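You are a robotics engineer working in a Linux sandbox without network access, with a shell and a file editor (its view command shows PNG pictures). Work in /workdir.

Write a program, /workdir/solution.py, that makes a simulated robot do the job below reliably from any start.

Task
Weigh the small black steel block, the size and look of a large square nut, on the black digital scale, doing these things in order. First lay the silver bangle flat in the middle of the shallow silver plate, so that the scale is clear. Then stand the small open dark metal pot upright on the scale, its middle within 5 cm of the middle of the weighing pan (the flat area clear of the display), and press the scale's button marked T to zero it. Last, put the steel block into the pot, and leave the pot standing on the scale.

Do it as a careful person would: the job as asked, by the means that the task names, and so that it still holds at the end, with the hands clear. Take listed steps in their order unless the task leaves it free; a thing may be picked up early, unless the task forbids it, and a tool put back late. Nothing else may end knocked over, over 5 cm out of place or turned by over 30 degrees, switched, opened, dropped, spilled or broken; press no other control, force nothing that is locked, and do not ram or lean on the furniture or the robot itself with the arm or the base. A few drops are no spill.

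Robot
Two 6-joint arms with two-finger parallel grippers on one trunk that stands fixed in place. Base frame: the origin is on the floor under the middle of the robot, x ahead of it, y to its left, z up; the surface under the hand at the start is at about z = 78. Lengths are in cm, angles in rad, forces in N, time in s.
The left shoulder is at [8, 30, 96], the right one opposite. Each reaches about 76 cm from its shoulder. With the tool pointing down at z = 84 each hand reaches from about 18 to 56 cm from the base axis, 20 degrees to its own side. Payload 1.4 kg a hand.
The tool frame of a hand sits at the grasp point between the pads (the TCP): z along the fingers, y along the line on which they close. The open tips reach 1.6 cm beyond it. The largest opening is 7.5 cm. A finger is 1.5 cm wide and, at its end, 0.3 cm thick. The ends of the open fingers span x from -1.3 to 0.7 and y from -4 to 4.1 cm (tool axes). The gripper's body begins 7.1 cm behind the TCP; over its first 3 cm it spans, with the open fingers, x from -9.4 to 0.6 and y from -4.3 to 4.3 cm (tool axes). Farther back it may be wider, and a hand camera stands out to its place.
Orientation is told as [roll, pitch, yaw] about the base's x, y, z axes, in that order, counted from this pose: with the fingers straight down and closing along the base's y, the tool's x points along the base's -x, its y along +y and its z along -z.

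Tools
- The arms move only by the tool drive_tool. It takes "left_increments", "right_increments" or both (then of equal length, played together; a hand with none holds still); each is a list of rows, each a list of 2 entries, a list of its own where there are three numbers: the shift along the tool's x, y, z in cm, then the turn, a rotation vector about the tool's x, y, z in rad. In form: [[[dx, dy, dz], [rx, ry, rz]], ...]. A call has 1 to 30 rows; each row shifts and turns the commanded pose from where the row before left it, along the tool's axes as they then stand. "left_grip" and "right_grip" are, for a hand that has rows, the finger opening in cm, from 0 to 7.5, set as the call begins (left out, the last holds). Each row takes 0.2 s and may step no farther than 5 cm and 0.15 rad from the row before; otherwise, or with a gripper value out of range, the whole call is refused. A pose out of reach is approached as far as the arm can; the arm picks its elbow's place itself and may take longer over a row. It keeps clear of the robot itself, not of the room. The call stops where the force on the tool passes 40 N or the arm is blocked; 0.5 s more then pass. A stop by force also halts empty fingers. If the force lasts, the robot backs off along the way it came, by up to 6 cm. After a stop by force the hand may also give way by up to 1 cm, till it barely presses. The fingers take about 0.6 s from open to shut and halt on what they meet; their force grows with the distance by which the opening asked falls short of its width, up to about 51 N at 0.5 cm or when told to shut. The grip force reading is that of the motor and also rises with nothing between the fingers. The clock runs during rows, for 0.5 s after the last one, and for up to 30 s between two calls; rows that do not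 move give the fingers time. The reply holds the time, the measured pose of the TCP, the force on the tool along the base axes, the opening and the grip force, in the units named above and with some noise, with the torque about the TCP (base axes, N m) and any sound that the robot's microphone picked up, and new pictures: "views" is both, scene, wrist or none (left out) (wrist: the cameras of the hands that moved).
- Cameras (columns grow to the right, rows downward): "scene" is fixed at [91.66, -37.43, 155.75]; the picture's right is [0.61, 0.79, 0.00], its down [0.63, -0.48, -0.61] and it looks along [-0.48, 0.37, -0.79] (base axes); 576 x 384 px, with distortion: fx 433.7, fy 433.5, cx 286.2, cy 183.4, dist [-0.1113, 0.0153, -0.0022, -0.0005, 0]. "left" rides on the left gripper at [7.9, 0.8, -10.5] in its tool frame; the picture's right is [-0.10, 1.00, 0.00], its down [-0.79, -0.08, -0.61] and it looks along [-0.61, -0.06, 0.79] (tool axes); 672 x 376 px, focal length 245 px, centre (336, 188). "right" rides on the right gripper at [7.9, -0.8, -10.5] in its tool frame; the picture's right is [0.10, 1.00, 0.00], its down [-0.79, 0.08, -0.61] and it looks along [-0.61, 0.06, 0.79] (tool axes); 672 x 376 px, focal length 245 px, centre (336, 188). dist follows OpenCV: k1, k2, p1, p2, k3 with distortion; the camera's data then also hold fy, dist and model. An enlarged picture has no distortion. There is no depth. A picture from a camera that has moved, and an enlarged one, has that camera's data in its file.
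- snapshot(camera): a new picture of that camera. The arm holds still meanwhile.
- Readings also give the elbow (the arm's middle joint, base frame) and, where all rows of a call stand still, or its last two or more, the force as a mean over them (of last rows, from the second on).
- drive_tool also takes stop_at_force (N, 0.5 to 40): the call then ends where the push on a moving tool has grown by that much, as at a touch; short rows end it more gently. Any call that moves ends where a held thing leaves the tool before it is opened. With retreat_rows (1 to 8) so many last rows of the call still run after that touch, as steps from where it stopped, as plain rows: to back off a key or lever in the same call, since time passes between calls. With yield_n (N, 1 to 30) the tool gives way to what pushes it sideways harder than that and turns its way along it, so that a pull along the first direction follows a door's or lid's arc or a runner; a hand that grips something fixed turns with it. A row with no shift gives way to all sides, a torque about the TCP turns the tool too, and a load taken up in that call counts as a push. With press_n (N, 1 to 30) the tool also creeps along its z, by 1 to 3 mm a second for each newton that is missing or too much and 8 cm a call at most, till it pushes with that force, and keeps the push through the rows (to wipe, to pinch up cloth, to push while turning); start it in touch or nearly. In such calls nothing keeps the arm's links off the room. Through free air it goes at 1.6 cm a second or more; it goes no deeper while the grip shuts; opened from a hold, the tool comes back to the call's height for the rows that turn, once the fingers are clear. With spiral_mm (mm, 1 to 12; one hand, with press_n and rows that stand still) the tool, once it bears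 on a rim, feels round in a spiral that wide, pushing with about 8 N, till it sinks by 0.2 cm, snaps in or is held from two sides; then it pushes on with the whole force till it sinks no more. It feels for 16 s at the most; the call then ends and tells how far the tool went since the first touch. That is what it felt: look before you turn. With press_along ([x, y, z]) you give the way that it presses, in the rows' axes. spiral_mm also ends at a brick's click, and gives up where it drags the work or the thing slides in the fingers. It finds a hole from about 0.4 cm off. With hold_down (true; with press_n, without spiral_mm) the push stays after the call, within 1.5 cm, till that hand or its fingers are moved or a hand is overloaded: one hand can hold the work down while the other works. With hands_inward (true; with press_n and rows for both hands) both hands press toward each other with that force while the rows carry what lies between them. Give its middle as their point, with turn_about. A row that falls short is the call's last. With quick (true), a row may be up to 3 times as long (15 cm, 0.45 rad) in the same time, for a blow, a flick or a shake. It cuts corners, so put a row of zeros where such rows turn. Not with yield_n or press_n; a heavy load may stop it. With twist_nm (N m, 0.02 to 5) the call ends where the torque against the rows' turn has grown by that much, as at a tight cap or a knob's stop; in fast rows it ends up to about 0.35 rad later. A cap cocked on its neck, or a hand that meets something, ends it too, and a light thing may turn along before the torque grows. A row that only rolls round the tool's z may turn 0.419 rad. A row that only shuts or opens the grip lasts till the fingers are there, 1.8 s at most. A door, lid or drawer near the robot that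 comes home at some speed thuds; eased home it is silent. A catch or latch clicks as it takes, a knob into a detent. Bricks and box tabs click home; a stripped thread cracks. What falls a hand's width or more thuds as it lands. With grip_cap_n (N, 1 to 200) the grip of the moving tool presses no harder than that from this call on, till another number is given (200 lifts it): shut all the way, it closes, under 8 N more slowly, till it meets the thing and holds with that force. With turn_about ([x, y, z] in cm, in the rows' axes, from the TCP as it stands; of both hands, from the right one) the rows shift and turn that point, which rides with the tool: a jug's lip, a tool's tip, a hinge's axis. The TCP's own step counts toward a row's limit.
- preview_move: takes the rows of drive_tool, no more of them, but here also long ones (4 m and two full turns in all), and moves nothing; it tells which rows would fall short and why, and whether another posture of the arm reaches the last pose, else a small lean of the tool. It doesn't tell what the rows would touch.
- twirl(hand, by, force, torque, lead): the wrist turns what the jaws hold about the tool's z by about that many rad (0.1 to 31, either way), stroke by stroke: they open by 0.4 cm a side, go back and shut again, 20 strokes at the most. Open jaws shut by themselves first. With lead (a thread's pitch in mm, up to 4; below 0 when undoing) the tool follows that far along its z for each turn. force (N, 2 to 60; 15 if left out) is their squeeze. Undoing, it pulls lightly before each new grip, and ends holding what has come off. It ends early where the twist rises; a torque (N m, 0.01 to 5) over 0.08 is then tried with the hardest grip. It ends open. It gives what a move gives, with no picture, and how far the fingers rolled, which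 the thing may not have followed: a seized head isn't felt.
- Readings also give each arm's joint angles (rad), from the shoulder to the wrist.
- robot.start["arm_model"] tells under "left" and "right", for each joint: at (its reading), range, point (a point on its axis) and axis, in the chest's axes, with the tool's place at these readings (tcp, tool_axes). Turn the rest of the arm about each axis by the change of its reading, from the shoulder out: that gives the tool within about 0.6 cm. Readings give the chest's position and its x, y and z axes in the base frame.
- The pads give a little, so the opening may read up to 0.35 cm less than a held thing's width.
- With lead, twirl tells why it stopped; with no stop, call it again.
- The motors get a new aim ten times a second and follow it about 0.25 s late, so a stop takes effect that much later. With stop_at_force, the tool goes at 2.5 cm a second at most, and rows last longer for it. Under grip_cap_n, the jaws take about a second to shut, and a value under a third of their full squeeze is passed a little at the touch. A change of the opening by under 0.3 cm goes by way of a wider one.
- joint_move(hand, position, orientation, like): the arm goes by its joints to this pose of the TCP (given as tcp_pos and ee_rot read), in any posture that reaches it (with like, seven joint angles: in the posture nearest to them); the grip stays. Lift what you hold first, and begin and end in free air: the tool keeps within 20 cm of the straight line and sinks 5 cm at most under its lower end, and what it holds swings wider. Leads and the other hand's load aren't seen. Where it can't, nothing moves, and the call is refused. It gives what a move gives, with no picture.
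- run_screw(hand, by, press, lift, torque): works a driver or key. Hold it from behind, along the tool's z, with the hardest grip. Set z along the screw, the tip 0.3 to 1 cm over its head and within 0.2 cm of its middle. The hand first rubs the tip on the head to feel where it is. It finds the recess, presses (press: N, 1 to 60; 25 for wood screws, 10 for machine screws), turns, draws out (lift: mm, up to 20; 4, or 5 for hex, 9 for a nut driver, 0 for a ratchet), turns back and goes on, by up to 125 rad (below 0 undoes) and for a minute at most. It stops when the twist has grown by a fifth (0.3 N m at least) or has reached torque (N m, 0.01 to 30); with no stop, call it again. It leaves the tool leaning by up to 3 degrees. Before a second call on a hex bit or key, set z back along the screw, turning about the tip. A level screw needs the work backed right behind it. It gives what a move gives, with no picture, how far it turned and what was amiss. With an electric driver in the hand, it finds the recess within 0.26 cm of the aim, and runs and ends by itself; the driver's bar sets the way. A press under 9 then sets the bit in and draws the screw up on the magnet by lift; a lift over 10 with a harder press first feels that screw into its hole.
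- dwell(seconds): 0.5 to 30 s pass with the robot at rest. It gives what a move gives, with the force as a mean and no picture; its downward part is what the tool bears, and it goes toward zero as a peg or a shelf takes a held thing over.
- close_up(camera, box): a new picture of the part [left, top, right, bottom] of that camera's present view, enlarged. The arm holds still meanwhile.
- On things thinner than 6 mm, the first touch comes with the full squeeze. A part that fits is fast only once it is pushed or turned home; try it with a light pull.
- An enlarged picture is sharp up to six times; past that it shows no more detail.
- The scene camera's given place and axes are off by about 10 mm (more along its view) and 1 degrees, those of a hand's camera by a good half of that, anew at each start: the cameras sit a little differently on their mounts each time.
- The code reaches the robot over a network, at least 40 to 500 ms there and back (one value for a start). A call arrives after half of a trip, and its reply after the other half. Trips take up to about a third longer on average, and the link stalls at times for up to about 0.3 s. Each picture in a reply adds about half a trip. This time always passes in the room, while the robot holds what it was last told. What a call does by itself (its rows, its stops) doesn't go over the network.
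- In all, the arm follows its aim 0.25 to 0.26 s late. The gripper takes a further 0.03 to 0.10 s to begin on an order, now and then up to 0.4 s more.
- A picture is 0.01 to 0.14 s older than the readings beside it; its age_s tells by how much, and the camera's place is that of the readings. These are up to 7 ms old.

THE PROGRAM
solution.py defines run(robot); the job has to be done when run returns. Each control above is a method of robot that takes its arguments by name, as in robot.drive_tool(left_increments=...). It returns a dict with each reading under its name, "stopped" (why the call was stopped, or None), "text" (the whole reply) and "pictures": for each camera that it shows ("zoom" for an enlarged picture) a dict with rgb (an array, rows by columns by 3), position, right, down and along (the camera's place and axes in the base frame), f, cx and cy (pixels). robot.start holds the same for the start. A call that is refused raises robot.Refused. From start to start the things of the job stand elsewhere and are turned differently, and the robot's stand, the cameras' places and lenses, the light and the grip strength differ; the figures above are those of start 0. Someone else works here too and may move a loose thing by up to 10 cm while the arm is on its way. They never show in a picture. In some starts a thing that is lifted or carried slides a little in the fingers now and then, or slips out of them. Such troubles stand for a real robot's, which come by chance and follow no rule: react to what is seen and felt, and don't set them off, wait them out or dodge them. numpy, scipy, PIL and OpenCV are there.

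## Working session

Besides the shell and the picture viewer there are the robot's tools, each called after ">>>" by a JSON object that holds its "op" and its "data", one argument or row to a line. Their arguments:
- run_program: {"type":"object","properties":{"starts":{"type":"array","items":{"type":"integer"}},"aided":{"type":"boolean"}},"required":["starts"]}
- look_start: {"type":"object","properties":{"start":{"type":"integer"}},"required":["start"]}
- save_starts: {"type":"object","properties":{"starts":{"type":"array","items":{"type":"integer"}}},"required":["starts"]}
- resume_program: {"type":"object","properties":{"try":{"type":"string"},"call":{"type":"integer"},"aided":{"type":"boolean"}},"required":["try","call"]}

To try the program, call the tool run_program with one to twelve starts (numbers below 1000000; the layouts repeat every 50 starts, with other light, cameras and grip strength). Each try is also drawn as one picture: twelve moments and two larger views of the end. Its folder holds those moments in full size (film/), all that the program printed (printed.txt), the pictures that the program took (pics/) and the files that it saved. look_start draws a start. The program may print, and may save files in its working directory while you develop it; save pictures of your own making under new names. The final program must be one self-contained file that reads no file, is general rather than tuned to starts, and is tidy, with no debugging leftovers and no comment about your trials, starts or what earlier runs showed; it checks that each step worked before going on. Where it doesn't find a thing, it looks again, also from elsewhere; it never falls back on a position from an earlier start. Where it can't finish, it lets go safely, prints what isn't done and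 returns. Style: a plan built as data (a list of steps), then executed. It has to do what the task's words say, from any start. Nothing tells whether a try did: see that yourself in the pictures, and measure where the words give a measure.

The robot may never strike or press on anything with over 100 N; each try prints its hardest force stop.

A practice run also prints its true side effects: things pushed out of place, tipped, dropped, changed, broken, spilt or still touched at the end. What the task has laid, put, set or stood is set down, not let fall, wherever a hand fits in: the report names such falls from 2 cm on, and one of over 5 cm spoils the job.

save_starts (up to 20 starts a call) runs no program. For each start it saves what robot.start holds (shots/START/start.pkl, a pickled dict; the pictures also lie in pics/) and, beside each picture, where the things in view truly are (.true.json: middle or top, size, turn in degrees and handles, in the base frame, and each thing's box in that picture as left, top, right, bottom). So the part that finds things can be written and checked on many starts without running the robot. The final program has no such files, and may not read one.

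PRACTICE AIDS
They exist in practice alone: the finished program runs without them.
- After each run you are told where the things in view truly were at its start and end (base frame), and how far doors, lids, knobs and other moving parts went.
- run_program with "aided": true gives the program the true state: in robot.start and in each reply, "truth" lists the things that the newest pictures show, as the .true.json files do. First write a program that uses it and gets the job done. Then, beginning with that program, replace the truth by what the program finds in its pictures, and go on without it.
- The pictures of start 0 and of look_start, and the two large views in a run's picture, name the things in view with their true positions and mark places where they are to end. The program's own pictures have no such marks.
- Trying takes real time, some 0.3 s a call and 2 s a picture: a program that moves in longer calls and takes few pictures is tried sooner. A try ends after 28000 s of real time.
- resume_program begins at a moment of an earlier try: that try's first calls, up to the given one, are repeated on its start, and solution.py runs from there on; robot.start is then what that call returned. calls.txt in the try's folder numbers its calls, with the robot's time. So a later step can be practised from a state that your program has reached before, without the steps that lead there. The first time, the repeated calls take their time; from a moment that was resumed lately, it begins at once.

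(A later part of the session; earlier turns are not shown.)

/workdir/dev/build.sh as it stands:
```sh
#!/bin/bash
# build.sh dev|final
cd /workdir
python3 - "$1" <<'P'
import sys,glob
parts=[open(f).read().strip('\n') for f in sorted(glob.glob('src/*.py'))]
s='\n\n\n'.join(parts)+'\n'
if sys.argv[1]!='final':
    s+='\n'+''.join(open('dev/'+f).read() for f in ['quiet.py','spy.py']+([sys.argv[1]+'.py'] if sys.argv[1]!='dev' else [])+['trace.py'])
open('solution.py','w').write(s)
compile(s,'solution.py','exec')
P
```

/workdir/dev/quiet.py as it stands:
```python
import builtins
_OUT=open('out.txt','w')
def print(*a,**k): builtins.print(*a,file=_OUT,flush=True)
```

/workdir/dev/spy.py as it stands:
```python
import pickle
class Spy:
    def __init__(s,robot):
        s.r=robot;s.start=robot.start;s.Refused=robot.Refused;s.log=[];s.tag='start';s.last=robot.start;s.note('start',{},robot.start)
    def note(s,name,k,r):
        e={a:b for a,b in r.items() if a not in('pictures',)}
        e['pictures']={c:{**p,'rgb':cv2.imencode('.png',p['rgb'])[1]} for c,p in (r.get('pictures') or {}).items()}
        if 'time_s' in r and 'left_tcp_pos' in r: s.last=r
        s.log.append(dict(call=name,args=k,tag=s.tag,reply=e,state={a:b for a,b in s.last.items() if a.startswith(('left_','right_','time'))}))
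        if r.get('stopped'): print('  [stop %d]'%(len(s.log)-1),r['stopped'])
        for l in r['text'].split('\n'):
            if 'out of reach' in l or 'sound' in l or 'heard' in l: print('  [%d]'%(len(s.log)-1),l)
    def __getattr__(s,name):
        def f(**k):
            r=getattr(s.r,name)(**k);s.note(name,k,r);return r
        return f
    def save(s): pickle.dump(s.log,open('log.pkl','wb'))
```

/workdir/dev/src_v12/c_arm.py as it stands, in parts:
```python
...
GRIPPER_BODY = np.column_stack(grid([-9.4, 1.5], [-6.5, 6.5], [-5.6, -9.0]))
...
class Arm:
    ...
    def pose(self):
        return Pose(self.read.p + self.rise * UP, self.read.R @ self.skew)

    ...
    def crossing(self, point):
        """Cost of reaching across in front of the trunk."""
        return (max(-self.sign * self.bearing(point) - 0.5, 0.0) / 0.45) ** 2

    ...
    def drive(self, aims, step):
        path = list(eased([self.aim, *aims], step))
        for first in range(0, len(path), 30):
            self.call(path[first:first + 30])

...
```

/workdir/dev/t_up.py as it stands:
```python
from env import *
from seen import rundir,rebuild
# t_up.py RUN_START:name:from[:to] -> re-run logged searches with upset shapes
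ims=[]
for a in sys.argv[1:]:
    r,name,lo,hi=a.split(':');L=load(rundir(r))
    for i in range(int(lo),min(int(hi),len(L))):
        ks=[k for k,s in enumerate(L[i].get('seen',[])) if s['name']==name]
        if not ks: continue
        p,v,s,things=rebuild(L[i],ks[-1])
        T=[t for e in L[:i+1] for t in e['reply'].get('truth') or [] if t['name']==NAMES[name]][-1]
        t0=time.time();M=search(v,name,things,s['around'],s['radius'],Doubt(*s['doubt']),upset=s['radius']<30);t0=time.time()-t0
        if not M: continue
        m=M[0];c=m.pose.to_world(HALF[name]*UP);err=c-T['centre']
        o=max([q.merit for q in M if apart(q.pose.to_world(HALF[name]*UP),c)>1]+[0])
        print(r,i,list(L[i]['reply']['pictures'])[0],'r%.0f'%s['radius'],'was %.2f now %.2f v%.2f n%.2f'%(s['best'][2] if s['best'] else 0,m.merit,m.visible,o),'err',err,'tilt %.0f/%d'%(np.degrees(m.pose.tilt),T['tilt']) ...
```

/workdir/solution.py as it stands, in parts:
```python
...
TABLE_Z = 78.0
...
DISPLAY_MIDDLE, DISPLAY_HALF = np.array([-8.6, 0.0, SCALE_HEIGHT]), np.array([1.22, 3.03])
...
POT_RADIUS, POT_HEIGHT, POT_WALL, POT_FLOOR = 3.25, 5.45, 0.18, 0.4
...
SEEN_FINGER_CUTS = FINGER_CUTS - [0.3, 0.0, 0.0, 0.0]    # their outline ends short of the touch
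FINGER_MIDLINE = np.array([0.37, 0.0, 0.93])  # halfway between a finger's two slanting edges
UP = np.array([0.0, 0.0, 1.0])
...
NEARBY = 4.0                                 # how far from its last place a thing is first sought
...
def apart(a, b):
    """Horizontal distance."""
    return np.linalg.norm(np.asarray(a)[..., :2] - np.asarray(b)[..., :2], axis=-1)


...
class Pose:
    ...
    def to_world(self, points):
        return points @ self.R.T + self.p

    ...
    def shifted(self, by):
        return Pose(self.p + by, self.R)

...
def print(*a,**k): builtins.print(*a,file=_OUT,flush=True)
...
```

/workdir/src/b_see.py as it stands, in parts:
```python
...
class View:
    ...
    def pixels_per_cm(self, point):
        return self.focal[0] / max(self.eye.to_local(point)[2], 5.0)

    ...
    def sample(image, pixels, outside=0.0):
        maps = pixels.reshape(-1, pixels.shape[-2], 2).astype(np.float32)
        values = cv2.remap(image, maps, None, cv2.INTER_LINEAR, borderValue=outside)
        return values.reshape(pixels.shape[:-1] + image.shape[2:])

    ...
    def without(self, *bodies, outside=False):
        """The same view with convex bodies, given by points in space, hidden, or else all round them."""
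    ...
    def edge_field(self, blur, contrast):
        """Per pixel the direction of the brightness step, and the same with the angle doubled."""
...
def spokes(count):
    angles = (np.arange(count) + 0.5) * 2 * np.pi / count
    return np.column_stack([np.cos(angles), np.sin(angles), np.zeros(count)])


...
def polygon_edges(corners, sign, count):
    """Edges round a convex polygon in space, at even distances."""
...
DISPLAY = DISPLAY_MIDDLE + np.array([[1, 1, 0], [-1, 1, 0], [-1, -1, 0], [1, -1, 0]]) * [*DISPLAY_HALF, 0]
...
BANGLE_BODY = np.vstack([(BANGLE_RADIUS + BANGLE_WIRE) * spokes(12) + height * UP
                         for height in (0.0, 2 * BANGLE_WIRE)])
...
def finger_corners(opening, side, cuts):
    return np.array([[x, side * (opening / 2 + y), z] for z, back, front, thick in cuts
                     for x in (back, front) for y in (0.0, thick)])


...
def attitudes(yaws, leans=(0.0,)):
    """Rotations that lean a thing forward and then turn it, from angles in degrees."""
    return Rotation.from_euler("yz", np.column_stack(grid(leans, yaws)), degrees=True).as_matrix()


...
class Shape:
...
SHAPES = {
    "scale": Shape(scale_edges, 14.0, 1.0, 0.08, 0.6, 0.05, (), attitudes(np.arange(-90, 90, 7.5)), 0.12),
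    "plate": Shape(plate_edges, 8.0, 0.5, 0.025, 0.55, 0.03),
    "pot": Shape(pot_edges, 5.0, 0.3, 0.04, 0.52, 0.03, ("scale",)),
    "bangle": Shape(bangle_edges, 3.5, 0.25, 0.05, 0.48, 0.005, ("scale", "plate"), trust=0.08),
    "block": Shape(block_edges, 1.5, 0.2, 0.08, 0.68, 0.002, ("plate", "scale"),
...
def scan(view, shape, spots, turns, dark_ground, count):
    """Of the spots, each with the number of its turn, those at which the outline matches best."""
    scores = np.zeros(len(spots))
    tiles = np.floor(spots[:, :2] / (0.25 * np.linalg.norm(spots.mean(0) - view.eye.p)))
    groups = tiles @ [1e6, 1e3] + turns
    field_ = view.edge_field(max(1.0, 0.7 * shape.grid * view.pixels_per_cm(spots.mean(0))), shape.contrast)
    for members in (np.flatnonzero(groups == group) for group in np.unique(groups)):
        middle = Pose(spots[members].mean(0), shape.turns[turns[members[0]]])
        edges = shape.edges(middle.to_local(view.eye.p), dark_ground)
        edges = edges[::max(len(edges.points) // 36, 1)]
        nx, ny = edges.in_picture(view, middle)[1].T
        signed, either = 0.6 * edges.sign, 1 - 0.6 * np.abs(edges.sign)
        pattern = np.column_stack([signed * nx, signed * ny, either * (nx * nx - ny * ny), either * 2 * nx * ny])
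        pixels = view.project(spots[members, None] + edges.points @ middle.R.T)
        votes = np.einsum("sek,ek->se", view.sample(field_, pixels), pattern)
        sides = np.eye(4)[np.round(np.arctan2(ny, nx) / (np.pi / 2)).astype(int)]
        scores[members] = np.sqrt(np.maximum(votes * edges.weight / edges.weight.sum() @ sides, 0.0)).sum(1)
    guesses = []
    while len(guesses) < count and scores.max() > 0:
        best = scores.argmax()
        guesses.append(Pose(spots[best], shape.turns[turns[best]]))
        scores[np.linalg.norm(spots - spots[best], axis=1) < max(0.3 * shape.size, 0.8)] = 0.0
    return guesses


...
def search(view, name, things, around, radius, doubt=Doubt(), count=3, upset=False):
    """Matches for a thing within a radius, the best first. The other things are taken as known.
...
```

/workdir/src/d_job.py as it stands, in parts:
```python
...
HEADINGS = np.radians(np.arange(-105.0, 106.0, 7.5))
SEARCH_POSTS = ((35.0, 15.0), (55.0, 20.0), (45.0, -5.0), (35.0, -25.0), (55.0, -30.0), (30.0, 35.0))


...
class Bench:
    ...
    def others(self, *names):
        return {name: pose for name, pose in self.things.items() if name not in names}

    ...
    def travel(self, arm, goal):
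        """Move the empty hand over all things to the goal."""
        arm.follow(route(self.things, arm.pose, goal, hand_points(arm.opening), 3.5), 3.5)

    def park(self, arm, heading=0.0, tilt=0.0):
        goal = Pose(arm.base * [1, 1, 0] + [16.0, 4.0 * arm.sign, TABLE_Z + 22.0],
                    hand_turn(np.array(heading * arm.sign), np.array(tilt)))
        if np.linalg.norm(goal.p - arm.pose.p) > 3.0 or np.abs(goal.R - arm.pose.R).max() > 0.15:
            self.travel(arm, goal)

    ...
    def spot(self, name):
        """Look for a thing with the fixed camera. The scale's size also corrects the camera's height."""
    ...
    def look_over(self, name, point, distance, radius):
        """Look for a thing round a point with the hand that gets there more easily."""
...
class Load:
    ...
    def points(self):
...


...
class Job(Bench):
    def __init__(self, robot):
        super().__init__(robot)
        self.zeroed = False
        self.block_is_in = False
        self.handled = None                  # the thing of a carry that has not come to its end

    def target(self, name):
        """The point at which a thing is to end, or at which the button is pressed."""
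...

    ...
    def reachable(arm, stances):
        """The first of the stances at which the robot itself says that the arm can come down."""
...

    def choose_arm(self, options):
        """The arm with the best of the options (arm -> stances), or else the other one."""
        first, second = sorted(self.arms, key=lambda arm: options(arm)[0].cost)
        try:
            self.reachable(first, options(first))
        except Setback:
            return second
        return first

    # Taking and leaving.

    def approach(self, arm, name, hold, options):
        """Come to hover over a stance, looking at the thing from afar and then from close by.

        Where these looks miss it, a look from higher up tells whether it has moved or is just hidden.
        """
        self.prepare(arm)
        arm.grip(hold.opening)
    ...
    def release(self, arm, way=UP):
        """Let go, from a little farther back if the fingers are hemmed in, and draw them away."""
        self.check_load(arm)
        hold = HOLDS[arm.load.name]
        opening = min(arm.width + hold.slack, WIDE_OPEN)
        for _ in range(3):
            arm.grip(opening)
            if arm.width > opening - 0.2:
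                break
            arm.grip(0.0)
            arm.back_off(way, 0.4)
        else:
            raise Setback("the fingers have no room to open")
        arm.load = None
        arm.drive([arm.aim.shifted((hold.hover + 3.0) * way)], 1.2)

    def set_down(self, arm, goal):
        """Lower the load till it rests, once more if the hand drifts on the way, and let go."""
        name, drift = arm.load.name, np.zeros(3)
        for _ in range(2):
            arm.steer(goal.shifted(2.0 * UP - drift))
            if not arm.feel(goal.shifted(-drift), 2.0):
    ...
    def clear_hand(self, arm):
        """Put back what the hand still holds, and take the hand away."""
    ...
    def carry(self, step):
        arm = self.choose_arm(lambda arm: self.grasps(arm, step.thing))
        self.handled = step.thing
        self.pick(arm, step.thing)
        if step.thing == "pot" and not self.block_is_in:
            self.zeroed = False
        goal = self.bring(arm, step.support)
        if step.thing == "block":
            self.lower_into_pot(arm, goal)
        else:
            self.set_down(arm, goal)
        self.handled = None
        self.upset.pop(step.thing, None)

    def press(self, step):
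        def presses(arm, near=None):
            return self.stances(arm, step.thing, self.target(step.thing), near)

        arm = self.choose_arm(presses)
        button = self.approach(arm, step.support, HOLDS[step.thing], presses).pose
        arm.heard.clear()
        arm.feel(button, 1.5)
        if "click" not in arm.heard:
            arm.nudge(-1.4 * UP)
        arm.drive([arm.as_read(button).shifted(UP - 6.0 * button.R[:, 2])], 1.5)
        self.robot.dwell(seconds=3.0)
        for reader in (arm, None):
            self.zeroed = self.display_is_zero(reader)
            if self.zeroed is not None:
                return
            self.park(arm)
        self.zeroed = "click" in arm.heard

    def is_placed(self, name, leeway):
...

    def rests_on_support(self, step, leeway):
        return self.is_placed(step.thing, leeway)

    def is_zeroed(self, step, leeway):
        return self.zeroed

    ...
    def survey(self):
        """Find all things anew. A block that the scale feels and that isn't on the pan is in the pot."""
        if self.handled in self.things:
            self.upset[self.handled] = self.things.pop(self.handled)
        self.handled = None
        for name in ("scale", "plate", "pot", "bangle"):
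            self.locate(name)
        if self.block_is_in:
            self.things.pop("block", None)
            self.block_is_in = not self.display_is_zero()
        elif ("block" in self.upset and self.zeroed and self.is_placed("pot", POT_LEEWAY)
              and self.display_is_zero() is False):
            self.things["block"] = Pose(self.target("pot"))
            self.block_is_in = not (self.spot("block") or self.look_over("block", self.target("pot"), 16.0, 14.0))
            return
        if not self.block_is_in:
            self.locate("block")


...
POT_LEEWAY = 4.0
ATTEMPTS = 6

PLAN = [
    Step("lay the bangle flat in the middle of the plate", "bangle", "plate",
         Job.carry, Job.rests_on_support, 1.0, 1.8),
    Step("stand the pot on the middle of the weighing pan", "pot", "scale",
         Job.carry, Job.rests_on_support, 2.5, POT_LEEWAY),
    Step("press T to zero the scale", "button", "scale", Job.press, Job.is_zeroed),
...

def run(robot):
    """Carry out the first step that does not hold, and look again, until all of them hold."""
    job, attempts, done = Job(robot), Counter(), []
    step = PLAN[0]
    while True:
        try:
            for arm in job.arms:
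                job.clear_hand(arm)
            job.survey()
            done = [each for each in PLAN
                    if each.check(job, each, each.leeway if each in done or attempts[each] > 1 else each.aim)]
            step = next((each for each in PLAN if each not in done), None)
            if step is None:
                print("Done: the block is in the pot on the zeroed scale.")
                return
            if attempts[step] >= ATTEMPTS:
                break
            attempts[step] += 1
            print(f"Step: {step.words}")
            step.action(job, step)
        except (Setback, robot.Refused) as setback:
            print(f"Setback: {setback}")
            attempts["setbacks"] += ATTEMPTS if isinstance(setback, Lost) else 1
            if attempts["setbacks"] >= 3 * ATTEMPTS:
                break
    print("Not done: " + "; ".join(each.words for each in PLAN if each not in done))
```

```bash
cd /workdir && python3 - <<'E'
def rep(a,b):
    global s
    assert s.count(a)==1,(s.count(a),a);s=s.replace(a,b)
p='src/b_see.py';s=open(p).read()
rep('Shape(plate_edges, 8.0, 0.5, 0.025, 0.55, 0.03),','Shape(plate_edges, 8.0, 0.5, 0.025, 0.55, 0.03, trust=0.1),')
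open(p,'w').write(s)
p='src/d_job.py';s=open(p).read()
rep(s[s.index('    def choose_arm'):s.index('    # Taking and leaving.')],'''    def choose_arm(self, name, options):
        """The arm with the best of the options (arm -> stances). Earlier turns count against it."""
        arm, other = sorted(self.arms, key=lambda arm: options(arm)[0].cost + self.turns[arm.side, name])
        try:
            self.reachable(arm, options(arm))
        except Setback:
            arm = other
        self.turns[arm.side, name] += 1
        return arm

''')
rep('self.choose_arm(lambda arm','self.choose_arm(step.thing, lambda arm')
rep('self.choose_arm(presses)','self.choose_arm(step.thing, presses)')
rep('''not come to its end
''','''not come to its end
        self.turns = Counter()               # how often each arm has been sent for each thing
''')
rep('''    def rests_on_support(self, step, leeway):
''','''    def rests_on_support(self, step, leeway):
        """Where the thing seems a little off, a hand looks at it and its support from close by."""
        if not self.is_placed(step.thing, leeway) and self.is_placed(step.thing, leeway + 2.5):
            self.look_over(step.thing, self.things[step.thing].p, 11.0, NEARBY)
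''')
rep('''        arm.load = None
        self.park(arm)

''','''        arm.load = None
        self.park(arm)

    def clear_hands(self):
        for arm in self.arms:
            self.clear_hand(arm)

''')
rep('ATTEMPTS = 6\n','ATTEMPTS, SETBACKS = 6, 18   # the most for one step, and in all\n')
rep(s[s.index('def run(robot)'):],'''def run(robot):
    """Carry out the first step that does not hold, and look again, until all of them hold."""
    job, attempts, setbacks, done = Job(robot), Counter(), 0, []

    def holds(step):
        return step.check(job, step, step.leeway if step in done or attempts[step] > 1 else step.aim)

    while setbacks < SETBACKS:
        try:
            job.clear_hands()
            job.survey()
            done = list(filter(holds, PLAN))
            step = next((step for step in PLAN if step not in done), None)
            if step is None:
                print("Done: the block is in the pot on the zeroed scale.")
                return
            if attempts[step] >= ATTEMPTS:
                break
            attempts[step] += 1
            print(f"Step: {step.words}")
            step.action(job, step)
        except (Setback, robot.Refused) as setback:
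            print(f"Setback: {setback}")
            setbacks += SETBACKS // 3 if isinstance(setback, Lost) else 1
    try:
        job.clear_hands()
    except (Setback, robot.Refused) as setback:
        print(f"The hands are not clear: {setback}")
    print("Not done: " + "; ".join(step.words for step in PLAN if step not in done))
''')
open(p,'w').write(s)
E
dev/build.sh final; awk 'length>104{print FILENAME":"FNR": "length": "$0}' solution.py; python3 -m pyflakes solution.py 2>&1 | head; python3 - <<'E'
import re
s=open('/workdir/solution.py').read()
for n in sorted(set(re.findall(r'\b[A-Za-z_][A-Za-z_0-9]{3,}\b',re.sub(r'""".*?"""|#[^\n]*|"[^"\n]*"','',s,flags=re.S)))):
    if len(re.findall(r'\b'+n+r'\b',s))==1 and (n.isupper() or re.search(r'def '+n+r'\b|import.*\b'+n+r'\b|self\.'+n+r' =',s)): print(n)
E
```

```text
solution.py:165: 105:         """The same view with convex bodies, given by points in space, hidden, or else all round them."""
solution.py:256: 106: DISPLAY = DISPLAY_MIDDLE + np.array([[1, 1, 0], [-1, 1, 0], [-1, -1, 0], [1, -1, 0]]) * [*DISPLAY_HALF, 0]
solution.py:331: 109:     return polygon_edges(top, -1 if dark_ground else 0, 32) + outline[outline.points[:, 2] < top[0, 2] - 0.3]
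solution.py:367: 106:     "scale": Shape(scale_edges, 14.0, 1.0, 0.08, 0.6, 0.05, (), attitudes(np.arange(-90, 90, 7.5)), 0.12),
solution.py:378: 106:                     sole=np.vstack([radius * spokes(16) for radius in np.linspace(0.8, POT_RADIUS, 5)]))],
solution.py:413: 108:     offsets = offsets[2:-2] + crest * 0.25 * (before - after) / np.minimum(before - 2 * here + after, -1e-6)
solution.py:473: 108:     field_ = view.edge_field(max(1.0, 0.7 * shape.grid * view.pixels_per_cm(spots.mean(0))), shape.contrast)
solution.py:480: 113:         pattern = np.column_stack([signed * nx, signed * ny, either * (nx * nx - ny * ny), either * 2 * nx * ny])
solution.py:484: 108:         scores[members] = np.sqrt(np.maximum(votes * edges.weight / edges.weight.sum() @ sides, 0.0)).sum(1)
solution.py:582: 107:     x, y = np.meshgrid(*(np.arange(0.25 - half, half - 0.2, 0.08) for half in DISPLAY_HALF), indexing="ij")
solution.py:677: 105:         """Cost of tool poses: 0 with room all round, 1 near a limit or the trunk, large out of reach."""
solution.py:704: 109:         return "would fall short" not in self.robot.preview_move(**{self.side + "_increments": rows})["text"]
solution.py:740: 111:             self.drive([Pose(self.aim.p + wanted.p - self.read.p, wanted.R @ self.read.R.T @ self.aim.R)], 1.5)
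solution.py:808: 108:     "bangle": Hold(2.8, 0.15, (-0.1, 0.0, 1.2), 0.0, 2.2, BANGLE_RADIUS, (0.3, 1.2), 1.3, BANGLE_BODY, 0.5),
solution.py:885: 108:             if rough.merit > 0.8 * SHAPES[name].enough and all(apart(rough.pose.p, p) > 3.0 for p in tried):
solution.py:890: 105:         """Look for a thing with the fixed camera. The scale's size also corrects the camera's height."""
solution.py:924: 105:         bodies = [finger_corners(arm.width, side, SEEN_FINGER_CUTS) for side in (-1, 1)] + [GRIPPER_BODY]
solution.py:927: 106:         return View(picture, arm.pose @ arm.camera).without(*(arm.pose.to_world(body) for body in bodies))
solution.py:970: 106:             self.things.update({name: pose.shifted(shift) for name, pose in self.others("scale").items()})
solution.py:991: 106:         if not any(self.look_over(name, np.array([*post, TABLE_Z]), 18.0, 22.0) for post in SEARCH_POSTS):
solution.py:1074: 107:         cost = (0.3 * swing ** 2 + ((tilt - np.arcsin(FINGER_MIDLINE[0])) / 0.2) ** 2 + arm.crossing(mouth)
solution.py:1104: 105:         arm, other = sorted(self.arms, key=lambda arm: options(arm)[0].cost + self.turns[arm.side, name])
solution.py:1126: 106:                 self.travel(arm, stance.pose.shifted((hold.hover - 1.0) * UP - 5.5 * stance.pose.R[:, 2]))
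solution.py:1136: 107:             settled = apart(before.p, stance.pose.p) < 1.5 and np.abs(before.R - stance.pose.R).max() < 0.3
solution.py:1310: 105:         """Find all things anew. A block that the scale feels and that isn't on the pan is in the pot."""
solution.py:1322: 114:             self.block_is_in = not (self.spot("block") or self.look_over("block", self.target("pot"), 16.0, 14.0))
python3.13: No module named pyflakes
INTER_LINEAR
MORPH_CLOSE
__add__
__getitem__
__matmul__
numpy
```

```bash
cd /workdir && python3 - <<'E'
def rep(a,b):
    global s
    assert s.count(a)==1,(s.count(a),a);s=s.replace(a,b)
p='src/b_see.py';s=open(p).read()
rep('"""The same view with convex bodies, given by points in space, hidden, or else all round them."""','"""The same view with convex bodies (points in space) hidden, or all that is outside them."""')
rep('''DISPLAY = DISPLAY_MIDDLE + np.array([[1, 1, 0], [-1, 1, 0], [-1, -1, 0], [1, -1, 0]]) * [*DISPLAY_HALF, 0]''','''DISPLAY = DISPLAY_MIDDLE + np.sign(spokes(4)) * [*DISPLAY_HALF, 0.0]''')
rep('''    return polygon_edges(top, -1 if dark_ground else 0, 32) + outline[outline.points[:, 2] < top[0, 2] - 0.3]
''','''    sides = outline[outline.points[:, 2] < top[0, 2] - 0.3]
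    return polygon_edges(top, -1 if dark_ground else 0, 32) + sides
''')
rep('''0.6, 0.05, (), attitudes(np.arange(-90, 90, 7.5)), 0.12),''','''0.6, 0.05, (),
                   attitudes(np.arange(-90, 90, 7.5)), 0.12),''')
rep('''sole=np.vstack([radius * spokes(16) for radius in np.linspace(0.8, POT_RADIUS, 5)]))],''','''sole=np.vstack([r * spokes(16) for r in np.linspace(0.8, POT_RADIUS, 5)]))],''')
rep('''    offsets = offsets[2:-2] + crest * 0.25 * (before - after) / np.minimum(before - 2 * here + after, -1e-6)
''','''    bend = np.minimum(before - 2 * here + after, -1e-6)
    offsets = offsets[2:-2] + crest * 0.25 * (before - after) / bend
''')
rep('''    field_ = view.edge_field(max(1.0, 0.7 * shape.grid * view.pixels_per_cm(spots.mean(0))), shape.contrast)
''','''    blur = max(1.0, 0.7 * shape.grid * view.pixels_per_cm(spots.mean(0)))
    steps = view.edge_field(blur, shape.contrast)
''')
rep('''        pattern = np.column_stack([signed * nx, signed * ny, either * (nx * nx - ny * ny), either * 2 * nx * ny])
''','''        pattern = np.column_stack([signed * nx, signed * ny,
                                   either * (nx * nx - ny * ny), either * 2 * nx * ny])
''')
rep('''view.sample(field_, pixels), pattern)
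''','''view.sample(steps, pixels), pattern) * edges.weight
''')
rep('np.maximum(votes * edges.weight / edges.weight.sum() @ sides, 0.0)','np.maximum(votes @ sides / edges.weight.sum(), 0.0)')
rep('''    x, y = np.meshgrid(*(np.arange(0.25 - half, half - 0.2, 0.08) for half in DISPLAY_HALF), indexing="ij")
''','''    x, y = np.meshgrid(*(np.arange(0.25 - half, half - 0.2, 0.08) for half in DISPLAY_HALF),
                       indexing="ij")
''')
open(p,'w').write(s)
p='src/c_arm.py';s=open(p).read()
rep('"""Cost of tool poses: 0 with room all round, 1 near a limit or the trunk, large out of reach."""','"""Cost of tool poses: 0 with room to spare, 1 near a limit or the trunk, large beyond."""')
rep('''        return "would fall short" not in self.robot.preview_move(**{self.side + "_increments": rows})["text"]
''','''        reply = self.robot.preview_move(**{self.side + "_increments": rows})
        return "would fall short" not in reply["text"]
''')
rep('''            self.drive([Pose(self.aim.p + wanted.p - self.read.p, wanted.R @ self.read.R.T @ self.aim.R)], 1.5)
''','''            aim = Pose(self.aim.p + wanted.p - self.read.p, wanted.R @ self.read.R.T @ self.aim.R)
            self.drive([aim], 1.5)
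''')
open(p,'w').write(s)
p='src/d_job.py';s=open(p).read()
rep('''BANGLE_RADIUS, (0.3, 1.2), 1.3, BANGLE_BODY, 0.5),''','''BANGLE_RADIUS, (0.3, 1.2), 1.3,
                   BANGLE_BODY, 0.5),''')
rep('''            if rough.merit > 0.8 * SHAPES[name].enough and all(apart(rough.pose.p, p) > 3.0 for p in tried):
''','''            fresh = all(apart(rough.pose.p, place) > 3.0 for place in tried)
            if fresh and rough.merit > 0.8 * SHAPES[name].enough:
''')
rep('''"""Look for a thing with the fixed camera. The scale's size also corrects the camera's height."""''','''"""Look for a thing with the fixed camera. The scale's size also tells the camera's height."""''')
rep('''        bodies = [finger_corners(arm.width, side, SEEN_FINGER_CUTS) for side in (-1, 1)] + [GRIPPER_BODY]
''','''        bodies = [GRIPPER_BODY, *(finger_corners(arm.width, side, SEEN_FINGER_CUTS) for side in (-1, 1))]
''')
rep('''.without(*(arm.pose.to_world(body) for body in bodies))''','''.without(*map(arm.pose.to_world, bodies))''')
rep('''            self.things.update({name: pose.shifted(shift) for name, pose in self.others("scale").items()})
''','''            for name, pose in self.others("scale").items():
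                self.things[name] = pose.shifted(shift)
''')
rep('''        if not any(self.look_over(name, np.array([*post, TABLE_Z]), 18.0, 22.0) for post in SEARCH_POSTS):
''','''        if not any(self.look_over(name, post, 18.0, 22.0) for post in SEARCH_POSTS):
''')
rep('''SEARCH_POSTS = ((35.0, 15.0), (55.0, 20.0), (45.0, -5.0), (35.0, -25.0), (55.0, -30.0), (30.0, 35.0))
''','''SEARCH_POSTS = np.array([[x, y, TABLE_Z] for x, y in
                         ((35, 15), (55, 20), (45, -5), (35, -25), (55, -30), (30, 35))])
''')
rep('''        cost = (0.3 * swing ** 2 + ((tilt - np.arcsin(FINGER_MIDLINE[0])) / 0.2) ** 2 + arm.crossing(mouth)
                + sum(''','''        cost = (0.3 * swing ** 2 + ((tilt - np.arcsin(FINGER_MIDLINE[0])) / 0.2) ** 2
                + arm.crossing(mouth)
                + sum(''')
rep('''        arm, other = sorted(self.arms, key=lambda arm: options(arm)[0].cost + self.turns[arm.side, name])
''','''        costs = {arm: options(arm)[0].cost + self.turns[arm, name] for arm in self.arms}
        arm, other = sorted(costs, key=costs.get)
''')
rep('self.turns[arm.side, name] += 1','self.turns[arm, name] += 1')
rep('''                self.travel(arm, stance.pose.shifted((hold.hover - 1.0) * UP - 5.5 * stance.pose.R[:, 2]))
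''','''                back = -5.5 * stance.pose.R[:, 2]
                self.travel(arm, stance.pose.shifted((hold.hover - 1.0) * UP + back))
''')
rep('''            settled = apart(before.p, stance.pose.p) < 1.5 and np.abs(before.R - stance.pose.R).max() < 0.3
''','''            settled = (apart(before.p, stance.pose.p) < 1.5
                       and np.abs(before.R - stance.pose.R).max() < 0.3)
''')
rep('''"""Find all things anew. A block that the scale feels and that isn't on the pan is in the pot."""''','''"""Find all things anew. A block that the scale feels is on the pan or else in the pot."""''')
rep('''            self.things["block"] = Pose(self.target("pot"))
            self.block_is_in = not (self.spot("block") or self.look_over("block", self.target("pot"), 16.0, 14.0))
''','''            pan = self.target("pot")
            self.things["block"] = Pose(pan)
            self.block_is_in = not (self.spot("block") or self.look_over("block", pan, 16.0, 14.0))
''')
open(p,'w').write(s)
E
dev/build.sh final; awk 'length>104{print FNR": "length": "$0}' solution.py; python3 - <<'E'
import sys;sys.path.insert(0,'/workdir/dev')
from env import *
print(DISPLAY)
E
python3 dev/t_up.py 14_110:block:389:393 14_103:bangle:57:59; cp -r src dev/src_v17; sed -n '/^class Job/,$p' solution.py | head -330
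```

```text
935: 105:         bodies = [GRIPPER_BODY, *(finger_corners(arm.width, side, SEEN_FINGER_CUTS) for side in (-1, 1))]
[[-7.38  3.03  1.8 ]
 [-9.82  3.03  1.8 ]
 [-9.82 -3.03  1.8 ]
 [-7.38 -3.03  1.8 ]]
14_110 392 right r14 was 0.72 now 0.83 v0.56 n0.75 err [ 0.51  1.13 -0.3 ] tilt 0/90 dir 0 2.7s
14_103 57 scene r58 was 0.50 now 0.50 v1.00 n0.33 err [-0.13 -0.08 -0.31] tilt 0/10 dir 0 1.9s
14_103 58 zoom r4 was 0.61 now 0.78 v1.00 n0.00 err [ 0.23 -0.44  0.71] tilt 11/10 dir 62 0.8s
class Job(Bench):
    def __init__(self, robot):
        super().__init__(robot)
        self.zeroed = False
        self.block_is_in = False
        self.handled = None                  # the thing of a carry that has not come to its end
        self.turns = Counter()               # how often each arm has been sent for each thing

    def target(self, name):
        """The point at which a thing is to end, or at which the button is pressed."""
        support, point = {"bangle": ("plate", WELL_FLOOR * UP), "pot": ("scale", PAN_MIDDLE),
                          "button": ("scale", BUTTON_TOP), "block": ("pot", POT_FLOOR * UP)}[name]
        return self.things[support].to_world(point)

    # Choosing poses.

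    def stances(self, arm, name, point, near=None, load=None):
        """Ways to meet a thing at a point, or to leave a load there, the best first."""
        hold = HOLDS[name]
        sides = (-1.0, 1.0) if hold.offcentre and not load else (1.0,)
        if name == "block" and not load:
            side, tilt, quarter, askew = grid(sides, TILTS, np.arange(4), [-0.2, 0.0, 0.2])
            heading = self.things[name].yaw + quarter * np.pi / 2 + askew
            swing = (heading - arm.bearing(point) + np.pi) % (2 * np.pi) - np.pi
            cost = 0.3 * swing ** 2 + 0.4 * (quarter % 2) + 5.0 * np.abs(askew)
        else:
            side, tilt, swing = grid(sides, [load.tilt] if load else TILTS, HEADINGS)
            cost = 0.3 * swing ** 2
        R = hand_turn(arm.bearing(point) + swing, tilt)
        if load:
            p = point - R @ load.seat.p
        else:
            lean = self.things.get(name, Pose(point)).lean
            p, R = point + hand_offset(hold, R, side) @ lean.T, lean @ R
        forward, sideways = np.arctan2(-R[:, 2, 0], -R[:, 2, 2]), R[:, 2, 1]
        cost += (((forward - hold.tilt) / 0.5) ** 2 + (sideways / 0.16) ** 2 + arm.crossing(point)
                 + arm.strain(p, R) + arm.strain(p + (hold.hover + 2.0) * UP, R)
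                 + 3.0 * (arm.clearance(p, R, SIGHT_LINE) < 0.5)
                 + crowding(self.others(name), p, R, hold.opening))
        if near:
            cost += 0.5 * np.abs(R - near.R).max((1, 2)) + 0.1 * apart(p, near.p)
        return [Stance(cost[k], Pose(p[k], R[k]), tilt[k]) for k in np.argsort(cost)]

    def entries(self, arm):
        """Ways to hold the fingertips in the middle of the pot's mouth."""
        mouth = self.things["pot"].p + POT_HEIGHT * UP
        tilt, swing = grid(TILTS[3:14], HEADINGS)
        R = hand_turn(arm.bearing(mouth) + swing, tilt)
        p = mouth - FINGER_TIP * R[..., 2]
        cost = (0.3 * swing ** 2 + ((tilt - np.arcsin(FINGER_MIDLINE[0])) / 0.2) ** 2
                + arm.crossing(mouth)
                + sum(arm.strain(p + depth * R @ FINGER_MIDLINE, R) for depth in (-4.0, 4.0)))
        return [Stance(cost[k], Pose(p[k], R[k]), tilt[k]) for k in np.argsort(cost)]

    def placings(self, arm, load, near=None):
        """Ways to leave a load at its target, the best first."""
        if load.name == "block":
            return self.entries(arm)
        return self.stances(arm, load.name, self.target(load.name), near, load)

    def grasps(self, arm, name, near=None):
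        """Grasps, the best first, each counted together with the placing that it allows."""
        thing, options = self.things[name], {}
        for grasp in self.stances(arm, name, thing.p, near):
            load = Load(name, grasp.pose.inverse @ thing, grasp.tilt, thing.p)
            kind = grasp.tilt, round(load.seat.p[1])
            if kind not in options:
                options[kind] = replace(grasp, cost=grasp.cost + self.placings(arm, load)[0].cost)
        return sorted(options.values(), key=lambda grasp: grasp.cost)

    @staticmethod
    def reachable(arm, stances):
        """The first of the stances at which the robot itself says that the arm can come down."""
        for stance in stances[:3] + stances[3:30:4]:
            if arm.can_reach(stance.pose.shifted(6.0 * UP), stance.pose):
                return stance
        raise Setback(f"the {arm.side} arm cannot get there")

    def choose_arm(self, name, options):
        """The arm with the best of the options (arm -> stances). Earlier turns count against it."""
        costs = {arm: options(arm)[0].cost + self.turns[arm, name] for arm in self.arms}
        arm, other = sorted(costs, key=costs.get)
        try:
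            self.reachable(arm, options(arm))
        except Setback:
            arm = other
        self.turns[arm, name] += 1
        return arm

    # Taking and leaving.

    def approach(self, arm, name, hold, options):
        """Come to hover over a stance, looking at the thing from afar and then from close by.

        Where these looks miss it, a look from higher up tells whether it has moved or is just hidden.
        """
        self.prepare(arm)
        arm.grip(hold.opening)
        stance, close, hidden = self.reachable(arm, options(arm)), False, False
        for _ in range(8):
            if close:
                arm.steer(stance.pose.shifted(hold.hover * UP))
            else:
                back = -5.5 * stance.pose.R[:, 2]
                self.travel(arm, stance.pose.shifted((hold.hover - 1.0) * UP + back))
            if not self.sight(arm, name) and not hidden:
                expected = self.things[name].p
                self.travel(arm, self.viewpoint(arm, expected, 16.0)[1])
                if not self.sight(arm, name, radius=20.0):
                    raise Setback(f"the {name} is not where it was")
                hidden = apart(self.things[name].p, expected) < 1.5
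                stance, close = self.reachable(arm, options(arm)), False
                continue
            before, stance = stance.pose, self.reachable(arm, options(arm, stance.pose))
            settled = (apart(before.p, stance.pose.p) < 1.5
                       and np.abs(before.R - stance.pose.R).max() < 0.3)
            if close and settled:
                arm.steer(stance.pose.shifted(hold.hover * UP))
                return stance
            close = settled
        raise Setback(f"the {name} does not keep its place")

    def look_between_fingers(self, arm, name):
        self.measure(arm, arm.picture(), name, self.things[name].p, 2.0, 0.15)

    def pick(self, arm, name):
        hold = HOLDS[name]
        grasp = self.approach(arm, name, hold, lambda arm, near=None: self.grasps(arm, name, near))
        touched = arm.feel(grasp.pose, 0.0 if hold.tip_height else 1.8)
        if arm.pose.p[2] > grasp.pose.p[2] + 1.6:
            raise Setback(f"the fingers landed on the {name}")
        if touched and not hold.tip_height:
            arm.rise += grasp.pose.p[2] - arm.pose.p[2]
        if name == "block":
            aimed_at = self.things[name].p
            arm.steer(grasp.pose.shifted(BLOCK_GRIP_HEIGHT * UP), 0.2)
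            self.look_between_fingers(arm, name)
            arm.steer(grasp.pose.shifted(self.things[name].p - aimed_at + BLOCK_GRIP_HEIGHT * UP), 0.2)
        arm.grip(0.0)
        if not hold.widths[0] < arm.width < hold.widths[1]:
            arm.grip(hold.opening)
            raise Setback(f"the fingers did not close well on the {name}")
        if name != "block":
            self.look_between_fingers(arm, name)
        arm.load = Load(name, arm.pose.inverse @ self.things[name], grasp.tilt, self.things[name].p)

    def haul(self, arm, goal):
        """Carry the load low over the things to the goal, in legs that allow for the arm's sag."""
        points = np.vstack([hand_points(arm.width), arm.load.points])
        poses = route(self.others(arm.load.name), arm.pose, goal, points, 1.6)
        arm.steer(poses[0], 0.6)
        for first in range(1, len(poses), 7):
            arm.follow(poses[first:first + 7], 2.0)
        self.check_load(arm)

    @staticmethod
    def check_load(arm):
        if arm.width < HOLDS[arm.load.name].widths[0]:
            raise Setback(f"the {arm.load.name} has slipped from the fingers")

    def bring(self, arm, support):
        """Carry the load to its target and measure the support there. Returns the placing."""
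        load = arm.load
        place = self.reachable(arm, self.placings(arm, load))
        for _ in range(4):
            self.haul(arm, place.pose.shifted(2.6 * UP))
            if not self.sight(arm, support) and not self.spot(support):
                raise Setback(f"the {support} is not where it was")
            if load.name == "block" and not self.is_placed("pot", POT_LEEWAY):
                raise Setback("the pot has left the middle of the pan")
            before, place = place.pose, self.reachable(arm, self.placings(arm, load, place.pose))
            if apart(before.p, place.pose.p) < 1.5:
                return place.pose
        raise Setback(f"the {support} does not keep its place")

    def release(self, arm, way=UP):
        """Let go, from a little farther back if the fingers are hemmed in, and draw them away."""
        self.check_load(arm)
        hold = HOLDS[arm.load.name]
        opening = min(arm.width + hold.slack, WIDE_OPEN)
        for _ in range(3):
            arm.grip(opening)
            if arm.width > opening - 0.2:
                break
            arm.grip(0.0)
            arm.back_off(way, 0.4)
        else:
            raise Setback("the fingers have no room to open")
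        arm.load = None
        arm.drive([arm.aim.shifted((hold.hover + 3.0) * way)], 1.2)

    def set_down(self, arm, goal):
        """Lower the load till it rests, once more if the hand drifts on the way, and let go."""
        name, drift = arm.load.name, np.zeros(3)
        for _ in range(2):
            arm.steer(goal.shifted(2.0 * UP - drift))
            if not arm.feel(goal.shifted(-drift), 2.0):
                raise Setback(f"the {name} met no ground")
            drift = (arm.pose.p - goal.p) * [1, 1, 0]
            if np.linalg.norm(drift) < HOLDS[name].drift:
                break
        self.things[name] = Pose(arm.pose.to_world(arm.load.seat.p))
        self.things[name].p[2] = surface_height(self.others(name), self.things[name].p)
        self.release(arm)

    def lower_into_pot(self, arm, entry):
        """Take the block as deep as the fingers fit with room to open, and let go there."""
        way = entry.R @ FINGER_MIDLINE
        arm.steer(entry.shifted(-2.0 * way))
        touched = arm.feel(entry.shifted(POT_REACH * way), 0.0, way)
        if (arm.pose.p - entry.p) @ way < 1.8:
            raise Setback("the fingers caught on the pot's rim")
        if touched:
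            arm.back_off(-way, 0.4)
        self.release(arm, -way)
        self.block_is_in = True

    def clear_hand(self, arm):
        """Put back what the hand still holds, and take the hand away."""
        load = arm.load
        if load and arm.width <= 0.2:
            self.things[load.name] = Pose(arm.pose.to_world(load.seat.p) * [1, 1, 0] + TABLE_Z * UP)
        elif load:
            try:
                goal = self.reachable(arm, self.stances(arm, load.name, load.origin, load=load)).pose
                self.haul(arm, goal.shifted(2.6 * UP))
                self.set_down(arm, goal)
            except Setback:
                if arm.width > 0.2:
                    arm.feel(Pose(arm.pose.p * [1, 1, 0] + TABLE_Z * UP), 0.0)
                    arm.grip(arm.width + HOLDS[load.name].slack)
        arm.load = None
        self.park(arm)

    def clear_hands(self):
        for arm in self.arms:
            self.clear_hand(arm)

    # The steps' actions and checks.

    def carry(self, step):
        arm = self.choose_arm(step.thing, lambda arm: self.grasps(arm, step.thing))
        self.handled = step.thing
        self.pick(arm, step.thing)
        if step.thing == "pot" and not self.block_is_in:
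            self.zeroed = False
        goal = self.bring(arm, step.support)
        if step.thing == "block":
            self.lower_into_pot(arm, goal)
        else:
            self.set_down(arm, goal)
        self.handled = None
        self.upset.pop(step.thing, None)

    def press(self, step):
        def presses(arm, near=None):
            return self.stances(arm, step.thing, self.target(step.thing), near)

        arm = self.choose_arm(step.thing, presses)
        button = self.approach(arm, step.support, HOLDS[step.thing], presses).pose
        arm.heard.clear()
        arm.feel(button, 1.5)
        if "click" not in arm.heard:
            arm.nudge(-1.4 * UP)
        arm.drive([arm.as_read(button).shifted(UP - 6.0 * button.R[:, 2])], 1.5)
        self.robot.dwell(seconds=3.0)
        for reader in (arm, None):
            self.zeroed = self.display_is_zero(reader)
            if self.zeroed is not None:
                return
            self.park(arm)
        self.zeroed = "click" in arm.heard

    def is_placed(self, name, leeway):
        return apart(self.things[name].p, self.target(name)) < leeway and self.things[name].tilt < 0.1

    def rests_on_support(self, step, leeway):
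        """Where the thing seems a little off, a hand looks at it and its support from close by."""
        if not self.is_placed(step.thing, leeway) and self.is_placed(step.thing, leeway + 2.5):
            self.look_over(step.thing, self.things[step.thing].p, 11.0, NEARBY)
        return self.is_placed(step.thing, leeway)

    def is_zeroed(self, step, leeway):
        return self.zeroed

    def is_weighed(self, step, leeway):
        return self.block_is_in

    def survey(self):
        """Find all things anew. A block that the scale feels is on the pan or else in the pot."""
        if self.handled in self.things:
            self.upset[self.handled] = self.things.pop(self.handled)
        self.handled = None
        for name in ("scale", "plate", "pot", "bangle"):
            self.locate(name)
        if self.block_is_in:
            self.things.pop("block", None)
            self.block_is_in = not self.display_is_zero()
        elif ("block" in self.upset and self.zeroed and self.is_placed("pot", POT_LEEWAY)
              and self.display_is_zero() is False):
            pan = self.target("pot")
            self.things["block"] = Pose(pan)
            self.block_is_in = not (self.spot("block") or self.look_over("block", pan, 16.0, 14.0))
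            return
        if not self.block_is_in:
            self.locate("block")


# ---------------------------------------------------------------------------------------------
# The plan
# ---------------------------------------------------------------------------------------------

@dataclass(frozen=True)
class Step:
    words: str
    thing: str
    support: str
    action: Callable
    check: Callable
    aim: float = 0.0         # greatest distance from the target at which the step counts as done
    leeway: float = 0.0      # the same, once it has counted as done or was done over


POT_LEEWAY = 4.0
ATTEMPTS, SETBACKS = 6, 18   # the most for one step, and in all

PLAN = [
    Step("lay the bangle flat in the middle of the plate", "bangle", "plate",
         Job.carry, Job.rests_on_support, 1.0, 1.8),
    Step("stand the pot on the middle of the weighing pan", "pot", "scale",
```

```bash
cd /workdir && python3 - <<'E'
p='src/d_job.py';s=open(p).read()
a='''        bodies = [GRIPPER_BODY, *(finger_corners(arm.width, side, SEEN_FINGER_CUTS) for side in (-1, 1))]
'''
b='''        bodies = [finger_corners(arm.width, side, SEEN_FINGER_CUTS) for side in (-1, 1)]
        bodies.append(GRIPPER_BODY)
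'''
assert a in s;open(p,'w').write(s.replace(a,b))
E
dev/build.sh final; md5sum solution.py; wc -l solution.py
```

```text
d9c8885596ab2f86e3a7787ff6035b89  solution.py
1402 solution.py
```

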